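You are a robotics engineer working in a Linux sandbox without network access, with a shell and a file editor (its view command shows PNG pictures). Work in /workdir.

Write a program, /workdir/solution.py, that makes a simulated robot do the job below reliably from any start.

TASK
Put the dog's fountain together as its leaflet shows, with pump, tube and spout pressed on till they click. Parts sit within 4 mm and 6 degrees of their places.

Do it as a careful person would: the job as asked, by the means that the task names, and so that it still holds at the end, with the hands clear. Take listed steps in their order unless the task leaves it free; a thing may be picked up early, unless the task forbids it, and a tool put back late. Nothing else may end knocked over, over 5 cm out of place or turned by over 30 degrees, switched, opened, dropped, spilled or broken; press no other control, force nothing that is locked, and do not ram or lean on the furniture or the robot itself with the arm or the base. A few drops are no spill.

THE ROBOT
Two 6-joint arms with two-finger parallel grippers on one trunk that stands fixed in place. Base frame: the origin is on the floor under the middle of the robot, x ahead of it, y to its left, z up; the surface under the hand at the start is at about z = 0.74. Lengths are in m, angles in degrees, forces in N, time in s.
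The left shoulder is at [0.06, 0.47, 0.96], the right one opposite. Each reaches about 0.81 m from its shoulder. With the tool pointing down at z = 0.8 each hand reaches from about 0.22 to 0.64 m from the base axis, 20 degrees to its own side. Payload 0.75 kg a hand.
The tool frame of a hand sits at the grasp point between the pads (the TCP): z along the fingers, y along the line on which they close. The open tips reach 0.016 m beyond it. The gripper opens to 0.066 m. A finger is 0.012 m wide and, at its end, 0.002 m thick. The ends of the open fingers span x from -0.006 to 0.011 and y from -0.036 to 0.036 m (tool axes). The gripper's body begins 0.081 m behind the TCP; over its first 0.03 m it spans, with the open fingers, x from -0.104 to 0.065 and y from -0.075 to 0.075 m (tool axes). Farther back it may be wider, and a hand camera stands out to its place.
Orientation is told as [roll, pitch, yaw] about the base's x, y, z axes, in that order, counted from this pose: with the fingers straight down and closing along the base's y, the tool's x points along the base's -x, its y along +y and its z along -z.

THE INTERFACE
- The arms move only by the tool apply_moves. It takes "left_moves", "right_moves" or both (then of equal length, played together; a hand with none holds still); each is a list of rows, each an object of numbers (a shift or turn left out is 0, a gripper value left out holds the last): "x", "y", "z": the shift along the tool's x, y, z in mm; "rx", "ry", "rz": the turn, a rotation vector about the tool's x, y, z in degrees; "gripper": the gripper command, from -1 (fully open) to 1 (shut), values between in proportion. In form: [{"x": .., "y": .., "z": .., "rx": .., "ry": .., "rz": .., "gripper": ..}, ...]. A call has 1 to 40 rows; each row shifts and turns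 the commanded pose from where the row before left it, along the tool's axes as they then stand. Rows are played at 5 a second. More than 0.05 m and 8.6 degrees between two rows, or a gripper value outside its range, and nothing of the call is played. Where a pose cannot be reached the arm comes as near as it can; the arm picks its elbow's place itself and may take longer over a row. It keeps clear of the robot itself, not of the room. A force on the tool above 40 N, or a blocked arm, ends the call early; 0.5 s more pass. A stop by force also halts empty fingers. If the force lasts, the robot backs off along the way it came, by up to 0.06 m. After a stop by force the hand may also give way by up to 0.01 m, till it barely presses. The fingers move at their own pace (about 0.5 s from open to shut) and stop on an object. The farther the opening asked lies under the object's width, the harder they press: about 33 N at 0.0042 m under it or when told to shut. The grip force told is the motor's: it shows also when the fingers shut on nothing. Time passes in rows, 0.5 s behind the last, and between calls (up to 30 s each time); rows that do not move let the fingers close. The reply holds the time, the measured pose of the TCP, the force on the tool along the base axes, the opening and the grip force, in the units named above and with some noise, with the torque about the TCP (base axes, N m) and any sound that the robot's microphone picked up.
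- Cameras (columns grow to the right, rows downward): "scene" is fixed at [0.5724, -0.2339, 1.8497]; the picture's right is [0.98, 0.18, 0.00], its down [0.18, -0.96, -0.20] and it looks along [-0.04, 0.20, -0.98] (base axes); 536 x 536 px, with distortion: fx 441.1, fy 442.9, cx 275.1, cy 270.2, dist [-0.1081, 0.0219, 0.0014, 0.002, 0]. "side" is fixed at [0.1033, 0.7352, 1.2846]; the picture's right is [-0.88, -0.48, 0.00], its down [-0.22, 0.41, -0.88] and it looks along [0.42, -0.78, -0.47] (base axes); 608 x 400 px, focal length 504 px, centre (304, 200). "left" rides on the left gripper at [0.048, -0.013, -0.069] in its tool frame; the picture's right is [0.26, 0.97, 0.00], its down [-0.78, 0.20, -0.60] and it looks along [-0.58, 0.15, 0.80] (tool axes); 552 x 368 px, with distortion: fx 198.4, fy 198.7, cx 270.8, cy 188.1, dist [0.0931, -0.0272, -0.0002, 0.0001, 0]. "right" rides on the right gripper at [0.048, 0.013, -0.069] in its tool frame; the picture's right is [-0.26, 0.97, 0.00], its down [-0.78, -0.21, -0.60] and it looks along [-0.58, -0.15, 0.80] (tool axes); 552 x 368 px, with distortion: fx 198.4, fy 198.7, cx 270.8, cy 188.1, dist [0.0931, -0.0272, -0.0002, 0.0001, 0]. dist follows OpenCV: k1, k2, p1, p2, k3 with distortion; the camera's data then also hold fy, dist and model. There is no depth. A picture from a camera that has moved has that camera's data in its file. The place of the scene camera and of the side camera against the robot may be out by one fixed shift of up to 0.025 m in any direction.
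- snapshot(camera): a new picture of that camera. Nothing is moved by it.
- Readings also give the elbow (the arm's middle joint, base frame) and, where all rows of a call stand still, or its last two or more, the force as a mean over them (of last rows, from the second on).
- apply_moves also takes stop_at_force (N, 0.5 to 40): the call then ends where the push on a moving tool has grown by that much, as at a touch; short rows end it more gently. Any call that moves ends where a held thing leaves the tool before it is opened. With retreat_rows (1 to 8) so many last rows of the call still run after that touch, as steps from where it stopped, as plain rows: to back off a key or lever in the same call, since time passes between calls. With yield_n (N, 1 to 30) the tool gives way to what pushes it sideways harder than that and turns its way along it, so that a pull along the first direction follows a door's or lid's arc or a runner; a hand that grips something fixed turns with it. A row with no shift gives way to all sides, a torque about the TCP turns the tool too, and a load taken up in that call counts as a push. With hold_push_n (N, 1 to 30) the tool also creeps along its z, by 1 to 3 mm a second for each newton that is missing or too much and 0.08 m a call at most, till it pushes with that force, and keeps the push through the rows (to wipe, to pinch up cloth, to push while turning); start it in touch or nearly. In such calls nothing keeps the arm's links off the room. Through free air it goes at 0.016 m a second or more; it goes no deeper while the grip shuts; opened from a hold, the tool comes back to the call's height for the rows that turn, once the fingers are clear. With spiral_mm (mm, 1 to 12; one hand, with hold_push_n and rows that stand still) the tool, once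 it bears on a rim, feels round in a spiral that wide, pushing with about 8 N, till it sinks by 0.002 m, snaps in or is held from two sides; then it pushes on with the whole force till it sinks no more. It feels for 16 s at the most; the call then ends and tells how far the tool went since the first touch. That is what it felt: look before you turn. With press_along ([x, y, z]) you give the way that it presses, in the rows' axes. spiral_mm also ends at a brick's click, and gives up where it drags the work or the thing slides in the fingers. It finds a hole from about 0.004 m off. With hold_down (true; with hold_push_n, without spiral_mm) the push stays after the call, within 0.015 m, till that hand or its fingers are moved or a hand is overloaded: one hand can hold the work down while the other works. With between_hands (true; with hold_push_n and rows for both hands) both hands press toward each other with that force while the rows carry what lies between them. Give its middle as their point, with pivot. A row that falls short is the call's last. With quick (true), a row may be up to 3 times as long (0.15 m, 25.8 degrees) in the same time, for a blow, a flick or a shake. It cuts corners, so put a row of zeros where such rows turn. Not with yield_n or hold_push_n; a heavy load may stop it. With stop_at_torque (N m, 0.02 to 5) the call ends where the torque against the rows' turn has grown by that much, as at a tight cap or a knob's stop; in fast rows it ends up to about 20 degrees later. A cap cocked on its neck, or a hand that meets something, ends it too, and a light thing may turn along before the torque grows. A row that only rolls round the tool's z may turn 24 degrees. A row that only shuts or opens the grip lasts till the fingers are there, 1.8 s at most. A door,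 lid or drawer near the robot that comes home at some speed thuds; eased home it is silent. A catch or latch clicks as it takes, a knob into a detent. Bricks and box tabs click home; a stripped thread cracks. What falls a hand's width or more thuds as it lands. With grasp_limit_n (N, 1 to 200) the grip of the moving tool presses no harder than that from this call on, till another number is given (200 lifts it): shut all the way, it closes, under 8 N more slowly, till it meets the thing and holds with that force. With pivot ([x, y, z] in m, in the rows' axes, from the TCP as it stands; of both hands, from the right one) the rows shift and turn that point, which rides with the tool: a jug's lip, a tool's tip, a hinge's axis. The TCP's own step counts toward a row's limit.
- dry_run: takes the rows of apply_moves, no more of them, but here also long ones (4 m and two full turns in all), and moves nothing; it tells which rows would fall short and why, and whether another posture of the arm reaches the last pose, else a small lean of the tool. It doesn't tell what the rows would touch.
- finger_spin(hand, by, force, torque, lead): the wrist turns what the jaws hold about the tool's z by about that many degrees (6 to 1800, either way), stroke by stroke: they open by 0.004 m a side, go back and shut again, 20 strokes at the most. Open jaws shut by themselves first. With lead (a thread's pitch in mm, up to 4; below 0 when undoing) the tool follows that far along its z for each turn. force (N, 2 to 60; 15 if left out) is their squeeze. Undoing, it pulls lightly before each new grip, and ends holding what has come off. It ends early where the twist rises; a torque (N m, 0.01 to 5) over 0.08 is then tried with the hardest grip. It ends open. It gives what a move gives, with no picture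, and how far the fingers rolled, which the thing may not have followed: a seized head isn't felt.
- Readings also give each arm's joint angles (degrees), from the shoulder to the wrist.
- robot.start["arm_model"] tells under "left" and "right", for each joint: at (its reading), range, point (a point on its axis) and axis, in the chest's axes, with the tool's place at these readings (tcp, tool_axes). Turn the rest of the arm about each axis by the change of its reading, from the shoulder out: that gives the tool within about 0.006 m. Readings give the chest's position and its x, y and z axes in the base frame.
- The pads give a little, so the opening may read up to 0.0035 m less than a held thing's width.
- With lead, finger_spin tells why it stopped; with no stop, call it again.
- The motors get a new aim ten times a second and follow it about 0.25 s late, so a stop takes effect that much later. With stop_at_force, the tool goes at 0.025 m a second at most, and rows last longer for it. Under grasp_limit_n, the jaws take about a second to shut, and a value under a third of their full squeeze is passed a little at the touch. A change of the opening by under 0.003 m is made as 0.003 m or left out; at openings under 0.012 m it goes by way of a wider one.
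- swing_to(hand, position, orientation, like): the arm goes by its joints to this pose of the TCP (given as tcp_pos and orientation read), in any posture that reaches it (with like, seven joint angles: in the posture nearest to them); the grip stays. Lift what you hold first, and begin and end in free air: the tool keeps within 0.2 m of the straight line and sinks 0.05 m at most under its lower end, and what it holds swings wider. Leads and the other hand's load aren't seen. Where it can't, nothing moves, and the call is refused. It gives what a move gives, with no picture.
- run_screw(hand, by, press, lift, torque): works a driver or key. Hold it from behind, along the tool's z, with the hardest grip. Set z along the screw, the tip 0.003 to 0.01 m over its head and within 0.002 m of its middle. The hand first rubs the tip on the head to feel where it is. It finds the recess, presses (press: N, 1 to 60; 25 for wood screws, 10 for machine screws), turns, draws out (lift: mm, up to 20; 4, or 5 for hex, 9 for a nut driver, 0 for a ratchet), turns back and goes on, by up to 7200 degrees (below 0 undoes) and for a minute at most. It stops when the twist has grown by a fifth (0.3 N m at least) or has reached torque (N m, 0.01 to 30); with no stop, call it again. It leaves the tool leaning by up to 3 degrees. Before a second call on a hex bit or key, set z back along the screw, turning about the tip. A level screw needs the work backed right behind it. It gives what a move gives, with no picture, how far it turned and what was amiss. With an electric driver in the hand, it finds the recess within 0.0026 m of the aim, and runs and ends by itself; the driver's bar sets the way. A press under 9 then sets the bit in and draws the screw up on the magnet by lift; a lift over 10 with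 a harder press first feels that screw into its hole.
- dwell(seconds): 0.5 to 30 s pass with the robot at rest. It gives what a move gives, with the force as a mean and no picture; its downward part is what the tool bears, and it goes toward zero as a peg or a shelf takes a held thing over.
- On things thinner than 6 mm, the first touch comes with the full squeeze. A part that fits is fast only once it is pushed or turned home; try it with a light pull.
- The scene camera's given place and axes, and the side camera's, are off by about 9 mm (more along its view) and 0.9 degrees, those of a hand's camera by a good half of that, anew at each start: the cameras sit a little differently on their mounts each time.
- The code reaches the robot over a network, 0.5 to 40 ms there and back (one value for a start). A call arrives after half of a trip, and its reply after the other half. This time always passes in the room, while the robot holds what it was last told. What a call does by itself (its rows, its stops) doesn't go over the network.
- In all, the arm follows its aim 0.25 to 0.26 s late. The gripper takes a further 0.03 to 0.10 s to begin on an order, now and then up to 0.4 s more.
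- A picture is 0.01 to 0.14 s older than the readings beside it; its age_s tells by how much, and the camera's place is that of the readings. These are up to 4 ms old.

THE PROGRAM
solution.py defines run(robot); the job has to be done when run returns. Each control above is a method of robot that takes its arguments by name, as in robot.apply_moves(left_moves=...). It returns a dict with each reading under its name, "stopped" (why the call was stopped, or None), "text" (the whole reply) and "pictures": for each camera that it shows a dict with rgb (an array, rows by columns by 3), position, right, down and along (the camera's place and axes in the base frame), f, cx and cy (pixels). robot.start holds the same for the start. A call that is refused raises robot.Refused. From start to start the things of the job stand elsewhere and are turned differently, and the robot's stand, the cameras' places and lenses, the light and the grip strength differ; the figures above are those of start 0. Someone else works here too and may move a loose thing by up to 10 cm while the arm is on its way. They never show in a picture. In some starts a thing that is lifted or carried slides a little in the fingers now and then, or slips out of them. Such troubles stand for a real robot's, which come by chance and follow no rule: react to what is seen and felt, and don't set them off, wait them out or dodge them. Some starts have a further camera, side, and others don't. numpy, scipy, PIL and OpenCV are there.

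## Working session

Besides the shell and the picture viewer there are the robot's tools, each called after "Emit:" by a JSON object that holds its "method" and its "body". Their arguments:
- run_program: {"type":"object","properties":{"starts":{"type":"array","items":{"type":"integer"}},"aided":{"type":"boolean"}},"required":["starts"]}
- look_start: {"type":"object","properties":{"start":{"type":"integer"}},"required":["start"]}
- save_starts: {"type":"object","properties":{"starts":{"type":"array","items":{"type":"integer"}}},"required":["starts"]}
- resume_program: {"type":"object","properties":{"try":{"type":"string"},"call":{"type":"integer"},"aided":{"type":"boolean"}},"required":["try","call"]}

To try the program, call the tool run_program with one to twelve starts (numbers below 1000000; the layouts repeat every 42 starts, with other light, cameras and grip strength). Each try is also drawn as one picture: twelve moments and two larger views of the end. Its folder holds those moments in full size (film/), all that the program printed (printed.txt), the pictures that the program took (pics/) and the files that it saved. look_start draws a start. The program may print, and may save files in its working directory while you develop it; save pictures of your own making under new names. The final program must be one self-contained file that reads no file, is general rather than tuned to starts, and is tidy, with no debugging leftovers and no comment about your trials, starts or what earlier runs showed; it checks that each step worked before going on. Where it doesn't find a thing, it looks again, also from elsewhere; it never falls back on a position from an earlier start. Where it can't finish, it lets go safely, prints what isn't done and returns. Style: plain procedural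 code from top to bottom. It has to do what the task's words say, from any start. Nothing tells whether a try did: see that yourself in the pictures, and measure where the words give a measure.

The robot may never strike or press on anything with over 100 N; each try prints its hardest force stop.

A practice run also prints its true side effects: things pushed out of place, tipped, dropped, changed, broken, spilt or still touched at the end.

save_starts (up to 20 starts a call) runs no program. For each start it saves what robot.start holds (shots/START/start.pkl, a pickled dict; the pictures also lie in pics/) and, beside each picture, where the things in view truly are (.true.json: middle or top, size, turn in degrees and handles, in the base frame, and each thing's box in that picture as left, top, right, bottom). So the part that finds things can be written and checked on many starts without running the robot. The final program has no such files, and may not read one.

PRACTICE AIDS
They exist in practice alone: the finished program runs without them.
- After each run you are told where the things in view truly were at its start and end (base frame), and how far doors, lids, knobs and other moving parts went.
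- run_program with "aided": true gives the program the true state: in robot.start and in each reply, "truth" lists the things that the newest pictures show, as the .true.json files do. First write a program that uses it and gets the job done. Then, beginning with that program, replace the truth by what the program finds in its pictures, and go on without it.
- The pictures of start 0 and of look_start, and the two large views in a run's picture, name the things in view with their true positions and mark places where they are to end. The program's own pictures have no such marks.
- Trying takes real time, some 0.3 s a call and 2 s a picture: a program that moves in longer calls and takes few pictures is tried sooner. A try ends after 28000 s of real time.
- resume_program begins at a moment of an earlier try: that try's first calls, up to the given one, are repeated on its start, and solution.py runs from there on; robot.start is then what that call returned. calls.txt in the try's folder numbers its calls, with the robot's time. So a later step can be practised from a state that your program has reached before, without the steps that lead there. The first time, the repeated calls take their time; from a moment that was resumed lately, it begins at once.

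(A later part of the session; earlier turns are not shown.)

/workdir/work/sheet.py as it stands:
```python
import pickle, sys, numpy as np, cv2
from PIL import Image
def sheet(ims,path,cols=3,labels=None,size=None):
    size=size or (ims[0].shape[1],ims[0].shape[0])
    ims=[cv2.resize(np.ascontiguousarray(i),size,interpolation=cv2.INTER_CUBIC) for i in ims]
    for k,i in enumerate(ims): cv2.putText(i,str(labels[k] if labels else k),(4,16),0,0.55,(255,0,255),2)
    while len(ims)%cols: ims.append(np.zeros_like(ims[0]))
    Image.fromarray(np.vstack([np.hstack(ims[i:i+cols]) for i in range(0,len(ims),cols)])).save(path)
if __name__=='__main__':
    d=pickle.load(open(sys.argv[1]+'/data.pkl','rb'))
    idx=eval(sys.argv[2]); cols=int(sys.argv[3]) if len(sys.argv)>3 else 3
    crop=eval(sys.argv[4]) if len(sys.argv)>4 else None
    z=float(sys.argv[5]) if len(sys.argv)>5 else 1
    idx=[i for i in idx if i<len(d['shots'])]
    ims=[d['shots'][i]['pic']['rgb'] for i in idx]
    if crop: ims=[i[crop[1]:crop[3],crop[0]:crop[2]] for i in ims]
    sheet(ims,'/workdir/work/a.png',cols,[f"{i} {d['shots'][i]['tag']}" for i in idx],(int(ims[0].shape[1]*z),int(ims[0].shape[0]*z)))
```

```bash
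cd /workdir/runs; for d in 047_* 049_* 054_* 055_*; do echo "== $d"; awk '/insert .* plate/{f=1} /advance cap/{f=0} f' $d/log.txt | grep -v "^ *[0-9]* *travel" | cut -c1-200 | grep -E "sink|off\[|>>|settle" | tail -4; done 2>/dev/null | head -220
```

```text
== 047_start47
 363     settle True [ 0.1  0.2 -1.9] yaw 0.1 ang 0.4 T[0. 0.] z115 t0 y0
 370     settle True [0.5 1.3 1.2] yaw 0.1 ang 0.6 T[0.2 1. ] z80 t0 y0
 373     sink [ 0.6  0.8 -0.2] F[ -8.2 -13.5   0. ]
 378     look #62 r ok  plat:0.79/105/0[-0.  0. -0.] tu ca | off[ 0.   0.6 68.2] t0.4 T[0.2 1. ] z68 t0 y0
== 047_start50
 401     settle True [-0.4  0.1 -0.2] yaw -0.1 ang 0.8 T[-1.  1.] z114 t1 y0
 407     settle True [0.4 0.1 0.6] yaw 0.2 ang 0.5 T[0. 0.] z78 t1 y0
 410     sink [0.4 1.1 0.9] F[-3.  -3.2  6.1]
 415     look #71 r ok  plat:0.78/125/1[-0.  -0.   0.1] tu | off[-0.4  0.1 69.1] t0.7 T[0. 0.] z68 t0 y1
== 047_start53
 414     settle True [ 0.   0.3 -1.5] yaw -0.2 ang 0.4 T[0. 0.] z114 t0 y0
 423     settle True [-0.3  0.2  1.4] yaw -0.1 ang 0.8 T[0. 0.] z80 t1 y1
 426     sink [ 0.4  0.2 -0.2] F[-10.1 -17.4   3.7]
 431     look #72 r ok  plat:0.81/126/0[ 0.  0. -0.] tu | off[-0.4 -0.5 68.3] t0.5 T[0.9 0.3] z68 t0 y1
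== 047_start55
 496     settle True [-0.   0.3 -0.8] yaw 0.1 ang 0.7 T[-1.2  0.7] z115 t1 y1
 501     settle True [ 0.3 -1.  -1. ] yaw -0.0 ang 0.5 T[-1.5  1.7] z79 t0 y1
 503     sink [ 0.4  0.1 -1.1] F[ -7.  -10.    5.6]
 508     look #79 r ok  plat:0.79/118/0[ 0.1  0.  -0.1] tu | off[ 0.9 -0.1 66.9] t0.2 T[-1.2  0.7] z68 t0 y1
== 047_start56
 402     settle False [0.6 0.5 1.2] yaw 0.2 ang 0.5 T[-2.2 -0.5] z116 t0 y0
 407     settle True [-0.4 -0.9 -1.4] yaw 0.1 ang 0.4 T[0. 0.] z75 t1 y0
 409     sink [-0.1 -0.1  1.6] F[-5.9 -8.8  7.4]
 414     look #65 r ok  plat:0.80/103/0[0. 0. 0.] tu | off[ 0.5  0.5 68.5] t0.3 T[-0.8 -0.6] z68 t0 y0
== 047_start57
 398     settle True [-0.3  0.   0.4] yaw 0.1 ang 0.2 T[1.3 0.6] z118 t0 y0
 405     settle True [-0.4  0.1  0.7] yaw -0.3 ang 0.3 T[0. 0.] z81 t0 y-1
 408     sink [ 0.4 -0.1 -0.9] F[0.1 0.3 4.1]
 413     look #68 r ok  plat:0.83/155/0[ 0.   0.  -0.1] tu | off[ 0.1 -0.1 67.2] t0.4 T[0.4 0.9] z68 t0 y0
== 047_start58
 414     settle True [-0.2 -0.2 -1.8] yaw -0.2 ang 0.3 T[0. 0.] z114 t0 y0
 421     settle True [0.3 0.1 1.1] yaw -0.2 ang 0.3 T[0. 0.] z80 t0 y0
 423     sink [0.4 0.6 0.3] F[-1.4 -2.6  8.1]
 428     look #70 r ok  plat:0.82/134/0[ 0. -0.  0.] tu | off[ 0.8  0.2 68.5] t0.4 T[-0.9 -1.1] z68 t0 y0
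== 047_start59
 432     settle True [-0.4 -0.1 -0.9] yaw 0.0 ang 0.3 T[-0.9 -0.3] z116 t1 y0
 439     settle True [0.1 1.1 0.3] yaw 0.2 ang 0.5 T[0. 0.] z80 t1 y0
 442     sink [ 1.   0.6 -1.3] F[-5.2 -8.   3.1]
 447     look #72 r ok  plat:0.79/107/0[ 0.1  0.  -0.2] tu | off[-0.2 -1.2 66.6] t0.3 T[ 0.3 -0.9] z68 t0 y0
== 047_start60
 457     settle True [-0.1 -0.2 -1.6] yaw 0.2 ang 0.6 T[ 0.9 -0.4] z114 t0 y0
 468     settle True [-0.7 -0.1  1.5] yaw -0.1 ang 0.3 T[ 0.9 -0.4] z80 t1 y-1
 471     sink [1.  0.8 0.1] F[ -8.6 -10.1   4.3]
 476     look #76 r ok  plat:0.84/137/0[ 0.  0. -0.] tu | off[ 0.1 -0.4 67.9] t0.4 T[0.4 0.9] z68 t0 y-1
== 047_start61
 463     settle True [-0.2 -0.1  0.4] yaw -0.1 ang 0.5 T[0. 0.] z117 t0 y0
 468     settle True [ 0.4  0.2 -0.2] yaw 0.1 ang 0.4 T[0. 0.] z78 t1 y0
 470     sink [1.1 0.9 0.2] F[-13.7 -16.    4.1]
 475     look #72 r ok  plat:0.80/115/0[ 0.   0.  -0.1] tu | off[ 0.8 -0.5 68.1] t0.1 T[ 1.2 -0.7] z68 t0 y0
== 047_start62
 412     settle True [-0.1  0.4  0.9] yaw -0.0 ang 1.2 T[0. 0.] z116 t1 y1
 416     settle True [ 0.1  0.6 -1.7] yaw 0.3 ang 0.3 T[0.1 1. ] z73 t3 y1
 418     sink [ 1.3  1.2 -1.3] F[-0.3  0.5  8.2]
 423     look #70 r ok  plat:0.84/132/0[ 0.   0.  -0.1] tu | off[ 0.3  0.4 67.4] t0.2 T[1.1 0.9] z68 t0 y1
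== 047_start63
 435     settle True [-0.2 -0.   0.3] yaw 0.2 ang 0.5 T[ 0.9 -0.4] z117 t1 y0
 444     settle True [-0.3  0.6  0. ] yaw 0.2 ang 0.2 T[0. 0.] z80 t0 y0
 447     sink [ 0.3  0.1 -1.7] F[-5.9 -9.5  1.9]
 452     look #70 r ok  plat:0.85/159/1[ 0.1  0.1 -0.3] tu | off[ 0.3 -0.3 66.1] t0.6 T[0. 0.] z68 t0 y0
== 049_start103
 464     settle True [-0.3 -0.2 -1.2] yaw 0.1 ang 0.1 T[-0.3  1. ] z115 t0 y0
 472     settle True [0.5 1.  0.1] yaw 0.1 ang 0.4 T[1.  0.3] z79 t1 y0
 475     sink [0.7 0.9 0.1] F[-13.5 -14.1   0.8]
 480     look #73 r ok  plat:0.82/121/0[ 0.  0. -0.] tu | off[ 0.2 -0.2 67.9] t0.2 T[0. 0.] z68 t0 y0
== 049_start107
 441     settle True [-0.1 -0.1  1.3] yaw 0.0 ang 0.3 T[0. 0.] z118 t0 y0
 451     settle True [-0.8 -0.6  1. ] yaw -0.1 ang 0.6 T[-0.4 -0.9] z81 t1 y0
 454     sink [ 1.   0.2 -0.7] F[-3.6 -3.5  4.2]
 459     look #72 r ok  plat:0.82/144/0[ 0.1  0.1 -0.1] tu | off[ 0.3 -0.6 67.3] t0.2 T[-0.6  1.3] z68 t0 y0
== 049_start84
 882     settle True [ 0.1 -0.3 -0.3] yaw 0.2 ang 0.5 T[0. 0.] z116 t0 y0
 888     settle True [-0.2 -0.7 -1.8] yaw -0.1 ang 0.3 T[ 0.7 -0.7] z78 t0 y0
 891     sink [ 0.6  1.2 -0.1] F[4.  6.7 6.2]
 896     look #181 r ok  plat:0.83/140/0[ 0.   0.  -0.1] tu | off[ 0.5 -0.7 68.1] t0.3 T[-0.   1.4] z68 t0 y0
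== 049_start86
 533     settle True [ 0.3 -0.3 -0.2] yaw -0.0 ang 0.1 T[0. 0.] z116 t0 y0
 539     settle True [-0.6 -0.7 -0.8] yaw 0.2 ang 0.3 T[0.3 1. ] z79 t0 y0
 542     sink [ 1.2  0.6 -0.5] F[9.7 5.2 8.2]
 547     look #85 r ok  plat:0.77/135/0[ 0.   0.  -0.1] tu | off[ 0.4 -0.6 67.7] t0.2 T[ 0.7 -1.2] z68 t0 y0
== 049_start88
 819     settle True [0.3 0.5 0.3] yaw 0.3 ang 1.2 T[0.8 0.6] z115 t1 y0
 824     settle True [ 0.   0.2 -1.3] yaw 0.3 ang 0.5 T[0. 0.] z75 t1 y1
 826     sink [-0.1  0.3  0.8] F[-6.5 -7.4  3.7]
 831     look #109 r ok  plat:0.86/125/0[-0.  -0.   0.1] tu | off[-0.   0.1 68.5] t0.3 T[0. 0.] z68 t0 y1
== 049_start90
 363     settle True [ 0.3 -0.3 -0. ] yaw 0.0 ang 0.2 T[-0.8  1.1] z115 t1 y0
 369     settle True [1.1 0.3 0.6] yaw -0.1 ang 0.4 T[-0.8  1.1] z79 t1 y0
 372     sink [0.2 0.4 0. ] F[ 5.2  3.6 11.1]
 377     look #60 r ok  plat:0.78/96/0[ 0.  0. -0.] tu | off[ 0.1  0.2 68.1] t0.4 T[-1.   0.2] z68 t0 y1
== 049_start92
 411     settle True [-0.1 -0.4 -1. ] yaw 0.0 ang 0.5 T[0. 0.] z114 t0 y1
 417     settle True [-0.2 -0.   1.4] yaw 0.1 ang 0.2 T[0. 0.] z80 t0 y1
 420     sink [-0.2 -0.2  1. ] F[ -7.8 -14.1   3.7]
 425     look #68 r ok  plat:0.79/126/0[-0.  -0.   0.1] tu | off[-0.   0.2 69.1] t0.4 T[0. 0.] z68 t0 y1
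== 049_start94
 462     settle True [-0.4 -0.1  1.3] yaw 0.0 ang 0.4 T[-0.5  0.9] z116 t0 y-1
 470     settle True [0.2 0.  1.1] yaw 0.1 ang 0.3 T[-0.5  0.9] z78 t1 y-1
 472     sink [0.4 0.8 1.2] F[ -8.  -11.3   4.4]
 477     look #80 r ok  plat:0.85/130/0[ 0. -0.  0.] tu | off[-0.4 -0.7 68.7] t0.2 T[0. 0.] z68 t0 y-1
== 049_start97
 467     settle True [-0.1  0.5 -1.6] yaw -0.1 ang 0.3 T[-0.8 -0.7] z115 t1 y0
 473     settle True [0.  0.1 0.8] yaw -0.1 ang 0.3 T[0. 0.] z80 t1 y0
 475     sink [ 0.6  0.  -0.8] F[-11.3 -15.1   3.7]
 480     look #75 r ok  plat:0.84/147/0[ 0.1  0.  -0.2] tu | off[ 1.   0.2 66.9] t0.3 T[-0.8 -0.7] z68 t0 y0
== 049_start99
 374     settle True [ 0.2  0.3 -0.7] yaw -0.1 ang 1.1 T[0.5 0.8] z114 t1 y0
 378     settle True [-0.5 -0.4  1.6] yaw 0.2 ang 0.4 T[0. 0.] z81 t1 y0
 381     sink [ 0.5 -0.6 -0.9] F[-4.9 -7.8  3.6]
 386     look #64 r ok  plat:0.83/153/0[ 0.   0.  -0.1] tu | off[-0.5 -0.1 67.1] t0.4 T[0.5 0.8] z68 t0 y-1
== 054_start130
 492     settle True [ 0.  -0.5 -0.4] yaw -0.2 ang 0.4 T[-1.  2.] z116 t0 y-1
 499     settle True [-0.1  0.  -0.3] yaw -0.1 ang 0.2 T[-1.  2.] z79 t0 y0
 501     sink [1.4 1.7 0.3] F[-5.9 -5.7  3.7]
 506     look #82 r ok  plat:0.78/117/0[ 0.   0.  -0.1] tu | off[ 1.1 -0.2 67.9] t0.2 T[ 1. -0.] z68 t0 y0
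== 054_start61
 441     settle True [0.2 0.3 1.8] yaw -0.0 ang 0.2 T[1.6 1.5] z118 t0 y0
 446     settle True [-0.1 -0.7 -0.3] yaw 0.1 ang 0.2 T[0.7 1.2] z74 t2 y0
 448     sink [ 0.   0.3 -0. ] F[-14.2 -14.    6. ]
 453     look #73 r ok  plat:0.82/117/0[-0.  0. -0.] tu | off[ 0.5  0.4 68.1] t0.4 T[1.6 1.5] z68 t0 y0
== 054_start84
 584     settle True [-0.9  0.1  0.9] yaw -0.1 ang 0.6 T[-0.6 -0.8] z117 t1 y0
 591     settle True [0.6 0.4 0.9] yaw 0.2 ang 0.6 T[0. 0.] z80 t1 y0
 594     sink [ 0.3  0.6 -0.5] F[-1.9 -4.   5. ]
 599     look #108 r ok  plat:0.81/141/0[ 0. -0. -0.] tu | off[-0.1  0.1 67.9] t0.2 T[0. 0.] z68 t0 y0
== 054_start88
 471     settle True [ 0.   0.2 -1.4] yaw 0.0 ang 0.0 T[0. 0.] z115 t0 y0
 478     settle True [0.5 0.7 1.1] yaw 0.3 ang 0.6 T[0.7 0.7] z79 t1 y0
 481     sink [ 1.2  1.4 -0.1] F[4.4 4.9 5.5]
 486     look #76 r ok  plat:0.86/120/0[ 0.   0.  -0.1] tu | off[ 0.8  0.1 68.4] t0.2 T[ 1.4 -0.1] z68 t0 y0
== 055_start101
 412     settle True [ 0.1 -0.2 -1.1] yaw -0.0 ang 0.3 T[-0.8 -1.1] z116 t1 y0
 419     settle True [-0.7 -1.1 -1.9] yaw -0.3 ang 0.5 T[-2.1  0.7] z78 t1 y0
 422     sink [ 0.9  0.4 -0.8] F[-3.4 -2.9  2.9]
 427     look #67 r ok  plat:0.79/111/0[ 0.   0.1 -0.3] tu | off[ 0.6  0.4 66.4] t0.2 T[-0.8 -1.1] z68 t0 y1
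== 055_start105
 426     settle True [ 0.3  0.2 -1.9] yaw -0.0 ang 0.4 T[ 0.8 -0.6] z115 t1 y0
 434     settle True [-0.4  0.1 -1.3] yaw 0.0 ang 0.2 T[ 0.3 -1.4] z79 t1 y1
 437     sink [ 1.5  1.  -1.2] F[ -7.3 -10.5   1. ]
 442     look #69 r ok  plat:0.85/135/1[ 0.1  0.  -0.2] tu | off[-0.3 -1.  66.6] t0.5 T[-0.3  1.4] z68 t0 y1
== 055_start110
 411     settle True [ 0.2 -0.3 -1.9] yaw 0.1 ang 0.4 T[0. 0.] z114 t0 y0
 416     settle True [-0.5 -1.  -1.5] yaw -0.0 ang 0.7 T[-0.9 -1.1] z77 t0 y0
 418     sink [-0.4 -0.2  0.5] F[ -7.7 -12.2   5.6]
 423     look #71 r ok  plat:0.83/115/0[-0. -0.  0.] tu | off[ 0.1 -0.1 68.4] t0.6 T[-1.  -0.1] z68 t0 y-1
== 055_start135
 408     settle True [ 0.4 -0.1 -0.7] yaw -0.3 ang 0.3 T[-1.  0.] z116 t0 y0
 414     settle True [0.2 0.  0.2] yaw 0.1 ang 0.2 T[-1.  0.] z80 t0 y1
 417     sink [ 0.8  0.9 -0.1] F[-5.1 -5.1  3.7]
 422     look #68 r ok  plat:0.80/106/0[ 0.   0.  -0.1] tu | off[ 0.6  0.3 67.8] t0.5 T[-1. -1.] z68 t0 y1
== 055_start172
 502     settle True [-0.  -1.  -4.9] yaw 0.1 ang 0.4 T[-1.4  0.1] z111 t1 y1
 510     settle True [-0.3 -0.9 -0.8] yaw -0.1 ang 0.6 T[-1.4  0.1] z78 t1 y1
 514     sink [0.6 1.  0.3] F[2.3 4.5 5. ]
 519     look #76 r ok  plat:0.86/117/0[-0.  0.  0.] tu | off[ 0.3  0.  68.4] t0.4 T[0. 0.] z68 t0 y1
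== 055_start85
 490     settle True [-0.3 -0.4 -1.6] yaw -0.1 ang 0.2 T[-1.6  1.6] z114 t1 y0
 496     settle True [ 0.3 -0.9  1. ] yaw 0.1 ang 0.2 T[-1.6  1.6] z80 t1 y0
 499     sink [ 0.4 -0.6 -0.4] F[2.9 3.3 5.8]
 504     look #78 r ok  plat:0.79/111/0[ 0.1  0.1 -0.1] tu | off[ 0.9 -1.  67.6] t0.2 T[-1.6  1.6] z68 t0 y0
== 055_start87
 472     settle True [-0.3 -0.2 -1.7] yaw 0.0 ang 0.4 T[0. 0.] z114 t0 y0
 477     settle True [ 0.2 -0.3 -0.9] yaw 0.2 ang 0.4 T[-1.   0.1] z78 t0 y0
 479     sink [0.2 0.4 0.4] F[-4.7 -9.3  5.2]
 484     look #72 r ok  plat:0.80/120/0[ 0.  0. -0.] tu | off[ 0.6  0.4 68.3] t0.4 T[-1.1 -0.9] z68 t0 y0
== 055_start89
 371     settle True [-0.4  0.1 -1.2] yaw -0.1 ang 0.3 T[0. 0.] z116 t0 y0
 380     settle True [-0.2 -0.5  0.7] yaw -0.2 ang 0.3 T[0. 0.] z80 t0 y0
 383     sink [ 1.1  1.1 -0.9] F[ 6.  10.7  6.6]
 388     look #63 r ok  plat:0.82/104/0[ 0.   0.  -0.1] tu ca | off[ 0.3  0.5 67.7] t0.5 T[1.2 0.8] z68 t0 y0
== 055_start91
 442     settle True [-0.4  0.3 -1.9] yaw 0.1 ang 0.7 T[ 0.6 -0.8] z113 t1 y0
 447     settle True [ 0.7 -0.5 -0.5] yaw 0.1 ang 0.2 T[-0.1 -1.4] z79 t0 y0
 450     sink [-0.1  0.8 -0.2] F[ -5.4 -10.4   5.6]
 455     look #76 r ok  plat:0.81/129/0[ 0.   0.  -0.1] tu | off[ 0.3 -0.4 67.7] t0.5 T[ 1.3 -1.6] z68 t0 y0
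== 055_start93
 640     settle True [-0.1  0.2  0.7] yaw -0.0 ang 0.2 T[-2.   0.3] z116 t0 y0
 645     settle True [-0.4 -0.1 -0.5] yaw -0.3 ang 0.3 T[-2.   0.3] z75 t2 y0
 647     sink [-0.5  1.3  1. ] F[-11.8 -14.9   8.7]
 652     look #90 r ok  plat:0.80/102/0[-0.  0. -0.] tu | off[-0.   0.6 68. ] t0.5 T[-1.2 -0.8] z68 t0 y0
== 055_start95
 425     settle True [-0.3 -0.4 -0.8] yaw 0.2 ang 0.4 T[ 0.2 -1. ] z116 t0 y0
 431     settle True [-0.4 -1.3 -0.5] yaw -0.2 ang 0.6 T[ 0.4 -2. ] z79 t1 y0
 434     sink [ 0.1  0.3 -0.5] F[ -7.1 -13.4   2.5]
 439     look #71 r ok  plat:0.81/131/0[ 0.  0. -0.] tu | off[-0.1 -0.  68. ] t0.4 T[0. 0.] z68 t0 y0
== 055_start98
 443     settle True [-0.4 -0.1  0.9] yaw 0.0 ang 0.3 T[ 0.6 -0.8] z117 t0 y0
 449     settle True [-0.4 -0.9  0.2] yaw -0.2 ang 0.2 T[ 1.4 -0.2] z80 t0 y-1
 452     sink [0.1 0.8 0.3] F[ -8.9 -12.4   8.1]
 457     look #69 r ok  plat:0.85/107/0[-0.  0. -0.] tu | off[ 0.3  0.4 68.1] t0.4 T[0. 0.] z68 t0 y-1
```

```bash
cd /workdir; cp solution.py work/solution_056.py; cp work/stub.py solution.py; ls work/hook.py 2>/dev/null; cat solution.py
```

```text
import sys; sys.path.insert(0,'/workdir/work')
from dbg import run
```

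Emit:
{"method": "run_program", "body": {"starts": [38,80], "aided": true}}

```text
start 38: the program ran to its end; ended at 350 s after 269 calls; force stops 0; side effects: none; picture: runs/057_start38/film.png
truly, at the start (base frame, m): fountain basin middle [0.481, -0.061, 0.787], turned 86.0 degrees; foam ring middle [0.333, -0.022, 0.761], turned -53.0 degrees; filter tray middle [0.603, 0.193, 0.762], turned 133.0 degrees; carbon filter middle [0.357, 0.387, 0.757], turned -113.0 degrees; carbon filter middle [0.356, 0.226, 0.757], turned 39.0 degrees; drinking plate middle [0.466, -0.331, 0.762], turned -91.0 degrees; water pump middle [0.384, 0.109, 0.77], turned 82.0 degrees; riser tube middle [0.361, -0.09, 0.788], turned -91.0 degrees; spout cap middle [0.347, -0.162, 0.763], turned -114.0 degrees; beige work board middle [0.463, -0.007, 0.749], turned -91.0 degrees
truly, at the end (base frame, m): fountain basin middle [0.481, -0.061, 0.787], turned 86.0 degrees; foam ring middle [0.48, -0.062, 0.781], turned -88.0 degrees; filter tray middle [0.603, 0.193, 0.762], turned 133.0 degrees; carbon filter middle [0.357, 0.387, 0.757], turned -113.0 degrees; carbon filter middle [0.356, 0.226, 0.757], turned 39.0 degrees; drinking plate middle [0.466, -0.331, 0.762], turned -91.0 degrees; water pump middle [0.481, -0.061, 0.776], turned 129.0 degrees; riser tube middle [0.361, -0.09, 0.788], turned -91.0 degrees; spout cap middle [0.347, -0.162, 0.763], turned -114.0 degrees; folded blue shorts middle [0.462, 0.745, 0.764], turned -89.0 degrees; folded grey shorts middle [0.454, 0.742, 0.748], turned -91.0 degrees
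Trouble: the ring does not sit right.
Trouble: the ring does not sit right.
Trouble: the ring does not sit right.
Trouble: the ring does not sit right.
Trouble: the ring does not sit right.
Trouble: the ring does not sit right.
Trouble: the ring does not sit right.
Trouble: the ring does not sit right.
Trouble: the ring does not sit right.
Trouble: the ring does not sit right.
Not fitted: ring, tube, tray, first filter, second filter, plate, cap.

start 80: the program ran to its end; ended at 631 s after 523 calls; force stops 0; side effects: none; picture: runs/057_start80/film.png
truly, at the start (base frame, m): fountain basin middle [0.481, -0.061, 0.787], turned 86.0 degrees; foam ring middle [0.333, -0.022, 0.761], turned -53.0 degrees; filter tray middle [0.603, 0.193, 0.762], turned 133.0 degrees; carbon filter middle [0.357, 0.387, 0.757], turned -113.0 degrees; carbon filter middle [0.356, 0.226, 0.757], turned 39.0 degrees; drinking plate middle [0.466, -0.331, 0.762], turned -91.0 degrees; water pump middle [0.384, 0.109, 0.77], turned 82.0 degrees; riser tube middle [0.361, -0.09, 0.788], turned -91.0 degrees; spout cap middle [0.347, -0.162, 0.763], turned -114.0 degrees; beige work board middle [0.463, -0.007, 0.749], turned -91.0 degrees
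truly, at the end (base frame, m): fountain basin middle [0.404, 0.022, 0.787], turned 111.0 degrees; foam ring middle [0.405, 0.021, 0.772], turned -28.0 degrees; filter tray middle [0.405, 0.02, 0.808], turned 111.0 degrees; carbon filter middle [0.385, 0.072, 0.807], turned 172.0 degrees; carbon filter middle [0.425, -0.033, 0.807], turned 40.0 degrees; drinking plate middle [0.404, 0.022, 0.83], turned -68.0 degrees; water pump middle [0.404, 0.022, 0.776], turned 154.0 degrees; riser tube middle [0.404, 0.022, 0.824], turned -59.0 degrees; spout cap middle [0.404, 0.022, 0.864], turned -104.0 degrees; folded blue shorts middle [0.462, 0.745, 0.764], turned -89.0 degrees; folded grey shorts middle [0.454, 0.742, 0.748], turned -91.0 degrees
The fountain is put together.
```

```bash
cd /workdir; cat solution.py; cut -c1-220 runs/057_start38/log.txt | sed -n 1,200p
```

```text
import sys; sys.path.insert(0,'/workdir/work')
from dbg import run
   0 advance pump t=0 cpu=0
   9   look #1 l ok  tray:0.86/290/1[-0.   0.   0.1] T[603. 193. 762.] t0
  12   look #2 l ok  tray:0.92/322/0[ 0.   0.1 -0.2] fi T[603. 193. 762.] t0
  15   look #3 l ok  tray:0.90/332/1[ 0.  -0.2 -0.3] ba pu ri T[603. 193. 762.] t0
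  18   look #4 l ok  ba tr ri pl pu
  22   look #5 r ok  plat:0.90/203/0[ 0.  -0.  -0.1] ba T[ 466. -331.  762.] t0
  25   look #6 r ok  plat:0.83/141/1[ 0.2  0.2 -0.8] ba tr ri pu se tu fi T[ 466. -331.  762.] t0
  28   look #7 r ok  plat:0.90/211/3[ 0.2 -0.1 -0.4] ba T[ 466. -331.  762.] t0
  31   look #8 r ok  ba ri tr pu
  37   look #10 r ok  pl ba cap:0.79/40/0[ 0.1  0.1 -0.1] tr ri tu T[ 347. -162.  763.] t0
  41   look #11 l ok  tr ba seco:0.84/67/1[-0.1  0.2  0.5] fi pu T[356. 226. 757.] t0
  44   pick_up right pump lean 25 at [383.8 106.6 750. ]
  49     look #13 r ok  pump:0.79/67/1[-0.2 -0.2  0.5] tr se fi T[384. 109. 770.] t0
  53     look #14 r ok  pump:0.75/66/0[-0.1 -0.2  0.4] tr se T[384. 109. 770.] t0
  64     look #15 r ok  pump:0.90/61/0[-0.1 -0.1  0.2] ba tr se fi | in[ 0.1  0.1 19.1] t0.9 T[384. 107. 876.] t1
  64   pick_up w=38.6
  64   insert right pump d=0.584
  68     look #16 r ok  basi:0.64/82/1[-0.  -0.3  0.6] pump:0.76/51/0[-0.  -0.3  0.4] tr ri | in[ 0.1  0.1 19.1] t0.3 T[-1.9 -2.1] z64 t1 T[481. -61. 787.] t0
  71     look #17 r ok  ba pump:0.66/44/0[-0.1 -0.4  0.5] | in[ 0.1  0.1 19.1] t0.2 T[-3.  -0.2] z16 t1
  76     settle True [ 0.2 -0.   1. ] yaw 0.2 ang 0.4 T[-1.  -0.1] z15 t1
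  79     sink [1.1 1.3 1.3] F[-4.  -5.6  8.6]
  82       ** heard: snap
  82     press_home True [ 0.9 -0.2 -0.7] F[ 1.1  4.6 15.6] cmd 15
  85 advance ring t=132 cpu=17
  89   pick_up right ring lean 10 at [331.5 -24.5 750.2]
  94     look #19 r ok  ba ring:0.84/85/0[ 0.   0.3 -0.1] tr pu tu se fi T[333. -22. 761.] t0
  97     look #20 r ok  ba ring:0.85/87/0[-0.  -0.   0.1] tu tr se fi T[333. -22. 761.] t0
 105     !! stopped in row 4 (right hand): the held thing left the tool; the comma w 0.0659 0.0502 t=160.0  T[333. -22. 776.] t0
 109     look #21 r ok  ring:0.83/70/1[ 0.3  0.5 -0.6] ba tr pu se fi | in[ 0.3  0.6 15.4] t5.9 T[339. -10. 883.] t4
 109   pick_up w=50.2
 109   insert right ring d=0.584
 114     look #22 r ok  basi:0.80/81/0[-0.   0.9 -0.2] ring:0.68/58/0[ 0.1  0.1 -0.2] pu tr | in[ 0.3  0.6 15.7] t0.3 T[ 0.1 -1. ] z71 t2 T[481. -61. 787.] t0
 117     look #23 r ok  ba ring:0.71/61/0[ 0.3  0.3 -0.5] pu tr | in[ 0.3  0.5 15.7] t0.4 T[-1.  -0.1] z44 t2
 122     settle True [ 0.  -0.2  1.1] yaw -0.1 ang 0.1 T[-1.  -0.1] z41 t2
 123     settle True [-0.4 -0.3  0.4] yaw -0.1 ang 0.2 T[-1.1  0.9] z34 t2
 124     jaws 54.3  T[-2.1  1.9] z27 t8
 130     jaws 65.6  T[-1.1  0.9] z13 t9
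 133       look #24 r ok  ba tr
 135     look_for_wedge no T[-1.1  0.9] z13 t9
 137     look #26 r ok  ba ring:0.87/70/12[-0.7 -0.3  2.6] pu tr | off[ 1.  -1.6 16. ] t6.9 T[-1.1  0.9] z13 t9
 137 >> Trouble: the ring does not sit right.
 137 regroup [65.9, 65.6]
 140 advance ring t=195 cpu=22
 146   look #28 r ok  ba ring:0.82/65/2[-0.7 -0.7  2. ] tr pu T[-1.1  0.9] z13 t9
 148     look #29 r ok  ba tr
 150   look_for_wedge no T[-1.1  0.9] z13 t9
 152   look #31 r ok  ba ring:0.81/66/10[-0.9 -0.8  3.4] tr pu | off[ 1.2 -1.4 15.7] t5.2 T[-1.1  0.9] z13 t9
 152 >> Trouble: the ring does not sit right.
 152 regroup [65.9, 65.6]
 154 advance ring t=212 cpu=24
 160   look #33 r ok  ba ring:0.80/64/3[-0.8 -0.7  2.4] tr pu T[-1.1  0.9] z13 t9
 162     look #34 r ok  ba tr
 164   look_for_wedge no T[-1.1  0.9] z13 t9
 166   look #36 r ok  ba ring:0.81/65/11[-0.8 -0.8  3.3] tr | off[ 1.4 -1.5 15.5] t6.0 T[-1.1  0.9] z13 t9
 166 >> Trouble: the ring does not sit right.
 166 regroup [65.9, 65.6]
 168 advance ring t=228 cpu=27
 174   look #38 r ok  ba ring:0.83/64/2[-0.7 -0.7  2.2] tr pu T[-1.1  0.9] z13 t9
 176     look #39 r ok  ba tr
 178   look_for_wedge no T[-1.1  0.9] z13 t9
 180   look #41 r ok  ba ring:0.82/66/10[-0.9 -0.8  3.4] tr | off[ 1.1 -1.4 15.5] t5.4 T[-1.1  0.9] z13 t9
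 180 >> Trouble: the ring does not sit right.
 180 regroup [65.9, 65.6]
 182 advance ring t=245 cpu=29
 188   look #43 r ok  ba ring:0.81/63/2[-0.7 -0.6  2.2] tr pu T[-1.1  0.9] z13 t9
 190     look #44 r ok  ba tr
 192   look_for_wedge no T[-1.1  0.9] z13 t9
 194   look #46 r ok  ba ring:0.82/65/10[-0.9 -0.7  3.3] tr | off[ 1.1 -1.5 15.5] t5.2 T[-1.1  0.9] z13 t9
 194 >> Trouble: the ring does not sit right.
 194 regroup [65.9, 65.6]
 196 advance ring t=262 cpu=31
 202   look #48 r ok  ba ring:0.83/65/3[-0.8 -0.7  2.5] tr T[-1.1  0.9] z13 t9
 204     look #49 r ok  ba tr
 206   look_for_wedge no T[-1.1  0.9] z13 t9
 208   look #51 r ok  ba ring:0.81/65/10[-0.8 -0.7  3.3] tr pu | off[ 1.2 -1.5 15.4] t5.4 T[-1.1  0.9] z13 t9
 208 >> Trouble: the ring does not sit right.
 208 regroup [65.9, 65.6]
 210 advance ring t=278 cpu=33
 216   look #53 r ok  ba ring:0.82/65/2[-0.7 -0.6  2.2] tr T[-1.1  0.9] z13 t9
 218     look #54 r ok  ba tr
 220   look_for_wedge no T[-1.1  0.9] z13 t9
 222   look #56 r ok  ba ring:0.81/64/10[-0.9 -0.7  3.3] tr pu | off[ 1.1 -1.5 15.6] t5.3 T[-1.1  0.9] z13 t9
 222 >> Trouble: the ring does not sit right.
 222 regroup [65.9, 65.6]
 224 advance ring t=295 cpu=36
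 230   look #58 r ok  ba ring:0.84/65/3[-0.8 -0.7  2.4] tr pu T[-1.1  0.9] z13 t9
 232     look #59 r ok  ba tr
 234   look_for_wedge no T[-1.1  0.9] z13 t9
 236   look #61 r ok  ba ring:0.82/66/10[-0.9 -0.7  3.3] tr pu | off[ 1.1 -1.5 15.6] t5.1 T[-1.1  0.9] z13 t9
 236 >> Trouble: the ring does not sit right.
 236 regroup [65.9, 65.6]
 238 advance ring t=312 cpu=38
 244   look #63 r ok  ba ring:0.81/64/2[-0.8 -0.6  2.3] tr pu T[-1.1  0.9] z13 t9
 246     look #64 r ok  ba tr
 248   look_for_wedge no T[-1.1  0.9] z13 t9
 250   look #66 r ok  ba ring:0.81/65/11[-0.9 -0.8  3.5] tr pu | off[ 1.1 -1.6 15.6] t5.5 T[-1.1  0.9] z13 t9
 250 >> Trouble: the ring does not sit right.
 250 regroup [65.9, 65.6]
 252 advance ring t=328 cpu=40
 258   look #68 r ok  ba ring:0.83/64/2[-0.7 -0.6  2.2] tr pu T[-1.1  0.9] z13 t9
 260     look #69 r ok  ba tr
 262   look_for_wedge no T[-1.1  0.9] z13 t9
 264   look #71 r ok  ba ring:0.81/65/10[-0.8 -0.7  3.2] tr pu | off[ 1.1 -1.6 15.4] t5.6 T[-1.1  0.9] z13 t9
 264 >> Trouble: the ring does not sit right.
 264 regroup [65.9, 65.6]
 269 >> Not fitted: ring, tube, tray, first filter, second filter, plate, cap.
 269 end t=350 real=464 cpu=42
```

```bash
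cd /workdir; awk '/advance plate/{f=1} /advance cap/{f=0} f' runs/057_start80/log.txt | cut -c1-220; cat work/show.py; cat work/ed.py; cat work/lib.py; cat work/hook_ring2.py
```

```text
 429 advance plate t=518 cpu=45
 436   look #65 r ok  tray:0.81/107/0[-0.1 -0.3  0.1] ba se fi tu | off[-0.8 -0.2 45.3] t0.1 T[-2.2 -0.2] z46 t0 y0
 436   pick_up right plate lean 10 at [ 466.3 -331.5  750.1]
 441     look #66 r ok  plat:0.72/120/1[-0.3  0.3 -0.2] T[ 465. -331.  762.] t0
 444     look #67 r ok  plat:0.71/105/0[-0.   0.1 -0.2] T[ 465. -331.  762.] t0
 450     look #68 r ok  plat:0.56/71/1[ 0.3  0.3 -0.2] | in[-0.  -0.2 21.7] t0.1 T[ 466. -331.  902.] t0
 450   pick_up w=30.4
 450   insert right plate d=0.600
 455     look #69 r ok  plat:0.61/78/0[ 0.1  0.2 -0.2] | in[-0.1 -0.1 21.7] t0.8 T[1.8 4.7] z112 t1 y0
 464     settle True [-0.5 -0.   0. ] yaw -0.2 ang 0.5 T[-0.9  0.4] z115 t1 y0
 469     settle True [-0.7  0.2 -1.1] yaw -0.1 ang 0.4 T[0.4 0.9] z78 t0 y0
 471     sink [-0.   0.   0.2] F[ -9.4 -12.6   4.2]
 476     look #70 r ok  plat:0.80/124/0[ 0.  0. -0.] tu | off[ 0.  -0.1 68. ] t0.3 T[0. 0.] z68 t0 y1
# usage: show.py RUN:idx,idx RUN:idx ... [cols] [zoom=1] ; draws the fits of logged pictures into a.png
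from lib import *
def show(items,cols=3,size=(460,306),crop=None,fits=True):
    ims=[];lab=[]
    for run,idx in items:
        D=pickle.load(open(glob.glob(f'/workdir/runs/{run}')[0]+'/data.pkl','rb'))
        for i in idx:
            d=D[i]; W.arms={h:SimpleNamespace(q=np.zeros(6),width=d.get('w',{}).get(h,.066),mount=d.get('mount',np.eye(4)),error=np.zeros(15)) for h in HANDS}
            v=view_from(d['cam'] if 'mount' in d else 'scene',d['pic'])
            im=draw(v,[(f[5],f[1],None) for f in d['fits']] if fits else [],2)
            if crop: im=im[2*crop[1]:2*crop[3],2*crop[0]:2*crop[2]]
            ims.append(im); lab.append(f"{run[-7:]} #{i} {d.get('tag','')}")
    sheet(ims,'/workdir/work/a.png',cols,lab,size)
if __name__=='__main__':
    items=[(a.split(':')[0],eval('['+a.split(':')[1]+']')) for a in sys.argv[1:] if ':' in a]
    kw=eval('dict('+','.join(a for a in sys.argv[1:] if '=' in a)+')'); show(items,**kw)
def sub(f,*pairs):
    import glob
    p=glob.glob(f'/workdir/work/src/{f}*.py')[0] if len(f)<=3 else '/workdir/work/'+f
    s=open(p).read()
    for a,b in zip(pairs[::2],pairs[1::2]):
        assert s.count(a)==1,(f,s.count(a),a[:70])
        s=s.replace(a,b)
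    open(p,'w').write(s)
def fn(f,name,new):
    "replace a whole top-level function"
    import glob,re
    p=glob.glob(f'/workdir/work/src/{f}*.py')[0]; s=open(p).read()
    m=re.search(r'^def '+name+r'\(.*?(?=^\S|\Z)',s,re.S|re.M); assert m,name
    s=s[:m.start()]+(new.strip('\n')+'\n\n\n' if new.strip() else '')+s[m.end():]
    open(p,'w').write(s.rstrip('\n')+'\n')
# dev: load production sources into this namespace
import sys, pickle, glob, time, os
sys.path.insert(0,'/workdir/work')
for _f in sorted(glob.glob('/workdir/work/src/p*.py')): exec(compile(open(_f).read(),_f,'exec'))
np.set_printoptions(precision=1,suppress=True,linewidth=200)
from sheet import sheet
W=world
TRUE={'basin':'basin','pump':'pump','ring':'ring','tube':'tube','tray':'tray','filter':'carbon','plate':'plate','cap':'cap','board':'board'}
def true_pose(t):
    k=[k for k,v in TRUE.items() if v in t['name']]
    if not k: return None,None
    k=k[0]; p=np.array(t['centre'],float); p[2]=t['foot_top_z'][0] if k!='board' else .75
    if t['tilt'] and k!='board': p[2]=t['centre'][2]-SHAPES[k].height/2
    yaw=t['yaw']*DEG if SHAPES[k].core.any() else 0
    if k=='board': yaw=wrap(yaw+np.pi/2,np.pi)
    return k,pose_of(p,about_z(yaw))
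def draw(view,items,z=2,gamma=.7):
    im=cv2.resize((255*(view.rgb/255.).clip(0,1)**gamma).astype(np.uint8),None,fx=z,fy=z,interpolation=cv2.INTER_CUBIC)
    for edges,pose,col in items:
        if not len(edges): continue
        px,n,_=trace(view,edges,pose); off,clear=nearest_edges(view,px,n,edges[:,3],2); cov=view.covered[pixel_indices(view,px)]
        for (u,v),o,c,h in zip((px+.5)*z-.5,off,clear,cov):
            if not h: cv2.circle(im,(int(u*16),int(v*16)),int(7+4*z),col or ((0,255,0) if c>.5 and abs(o)<.8 else (255,0,0)),-1,cv2.LINE_AA,4)
    return im
def around(view,im,name,pose,z,size=235):
    f=SHAPES[kind_of(name)]; V=apply(pose,[0,0,f.height/2]); u,v=project(view,V)*z; r=int(z*view.focal[0]*(max(f.half.max(),f.height/2)*1.25+.008)/np.linalg.norm(V))
    return cv2.resize(cv2.getRectSubPix(im,(2*r,2*r),(float(u),float(v))),(size,size),interpolation=cv2.INTER_AREA)
# ring experiments
class Done(BaseException): pass
RNG=np.random.default_rng(int(os.getcwd().split('start')[1]))
def T(): return [t for t in S.truth if 'ring' in t['name']][0]
def st():
    t=T(); p=[t for t in S.truth if 'pump' in t['name']][0]; o=(np.array(t['centre'])-p['centre'])*1000
    return f"o{np.hypot(*o[:2]):.0f}z{t['centre'][2]*1000-750:.0f}t{t['tilt']:.0f}"
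def seated(): return T()['centre'][2]<.774 and T()['tilt']<4
def ring_trials(name):
    plan=plan_fitting('ring',place_of('ring'))
    hand=plan.hand; grasp=plan.grasp; seat=FITTINGS['ring'].seats[0]; arm=W.arms[hand]
    for trial,(mode,off) in enumerate(MODES):
        L=[mode,off]
        try:
            try:
                approach(hand,'ring',grasp)
                set_jaws(hand,.050,grasp_limit_n=1.5); L.append(f'{arm.width*1000:.1f}')
                o=W.robot.dwell(seconds=2); take_readings(o); L.append(f'{arm.width*1000:.1f}/{o[hand+"_grip_force"]}')
                held=inverse(tool_pose(hand))@place_of(name); held=shifted(held,[0,-apply(held,[0,0,.015])[1],0])
                new_stay(name,held,CREEP,hand)
                glide(hand,raised(tool_pose(hand),0.035),0.005); rise(hand); check_hold(hand,name,np.r_[np.array([0.6, 0.4, 2.5]) * MM, np.array([1.5, 3, 3]) * DEG])
                s=inverse(place_of('basin'))@plan_release(hand,name,[place_of('basin')@seat]).target
                travel(hand,raised(aim(name,s),0.06)); look_at_fountain(hand)
                offset=about_z(RNG.uniform(0,7))@[off*MM,0,0]
                feed_in(hand,name,s,offset); L+=['mouth',st()]
                goal,foot=shifted(aim(name,s),offset),W.parts[name].pose[:3,3]
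                if mode=='B':
                    set_jaws(hand,.0545,grasp_limit_n=200); L.append(st()); take_readings(W.robot.dwell(seconds=1)); L+=[f'w{arm.width*1000:.1f}',st()]
                    for hh,tw in ((19,8),(14,-8),(9,8),(6,0)): nudge(hand,pose_of(apply(goal,foot)+[0,0,hh*MM],about_z(tw*DEG)@goal[:3,:3])@pose_of(-foot),foot,free=False); L.append(st())
                if mode!='C': set_jaws(hand,.0585); take_readings(W.robot.dwell(seconds=1))
                set_jaws(hand,OPEN); L+=['open',st()]
                grasp=inverse(place_of('basin')@seat)@goal
            except Trouble as t: L.append('TROUBLE '+str(t)[-30:]); set_jaws(hand,OPEN); L.append(st())
            W.parts.pop('ring'); glide(hand,raised(tool_pose(hand),.05),.01)
            if arm.adrift: anchor(hand)
            for k in range(4):
                if not look_for_wedge(hand): break
                L.append(f'| see{tilt_of(place_of("ring"))/DEG:.0f}')
                p=plan_stroke(); h=p.hand
                take_turn(h); set_jaws(h,0,grasp_limit_n=200); travel(h,raised(p.poses[0],.025)); settle(h,raised(p.poses[0],.012),FINGERTIPS,1.2*MM,3*MM,5*DEG)
                up=unit(place_of('ring')[:3,2]*[1,1,0]); L.append(f'jaw{np.arccos(abs(up@p.poses[0][:3,1]))/DEG:.0f}')
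                for pose in p.poses: nudge(h,pose,FINGERTIPS,free=False); L.append(f"{T()['tilt']:.0f}")
                L.append(str(miss(h,p.poses[-1],FINGERTIPS)))
                glide(h,raised(tool_pose(h),.055),.01); set_jaws(h,OPEN); L.append(st())
                if h!=hand: new_stay(name,place_of('basin')@seat,doubt(1,1,1,1)); look_at(hand,name)
        finally: out('@@',*L)
        if not seated(): break
        new_stay(name,place_of('basin')@seat,doubt(1,1,1,1)).seen=True
    raise Trouble('end')
MODES=[('B',0),('A',2.5),('C',0),('A',0),('B',0),('A',0),('B',0),('C',0),('A',5),('B',0),('A',2.5),('A',8)]
_a=G['advance']
def a2(n):
    if n!='ring': return _a(n)
    survey()
    if not plan_fitting('ring',place_of('ring')): return _a(n)
    try: ring_trials(n)
    except Trouble as t: out('@@ >>',t)
    raise Done()
G['advance']=a2
_b=G['build']
def b2():
    try: _b()
    except Done: pass
G['build']=b2
```

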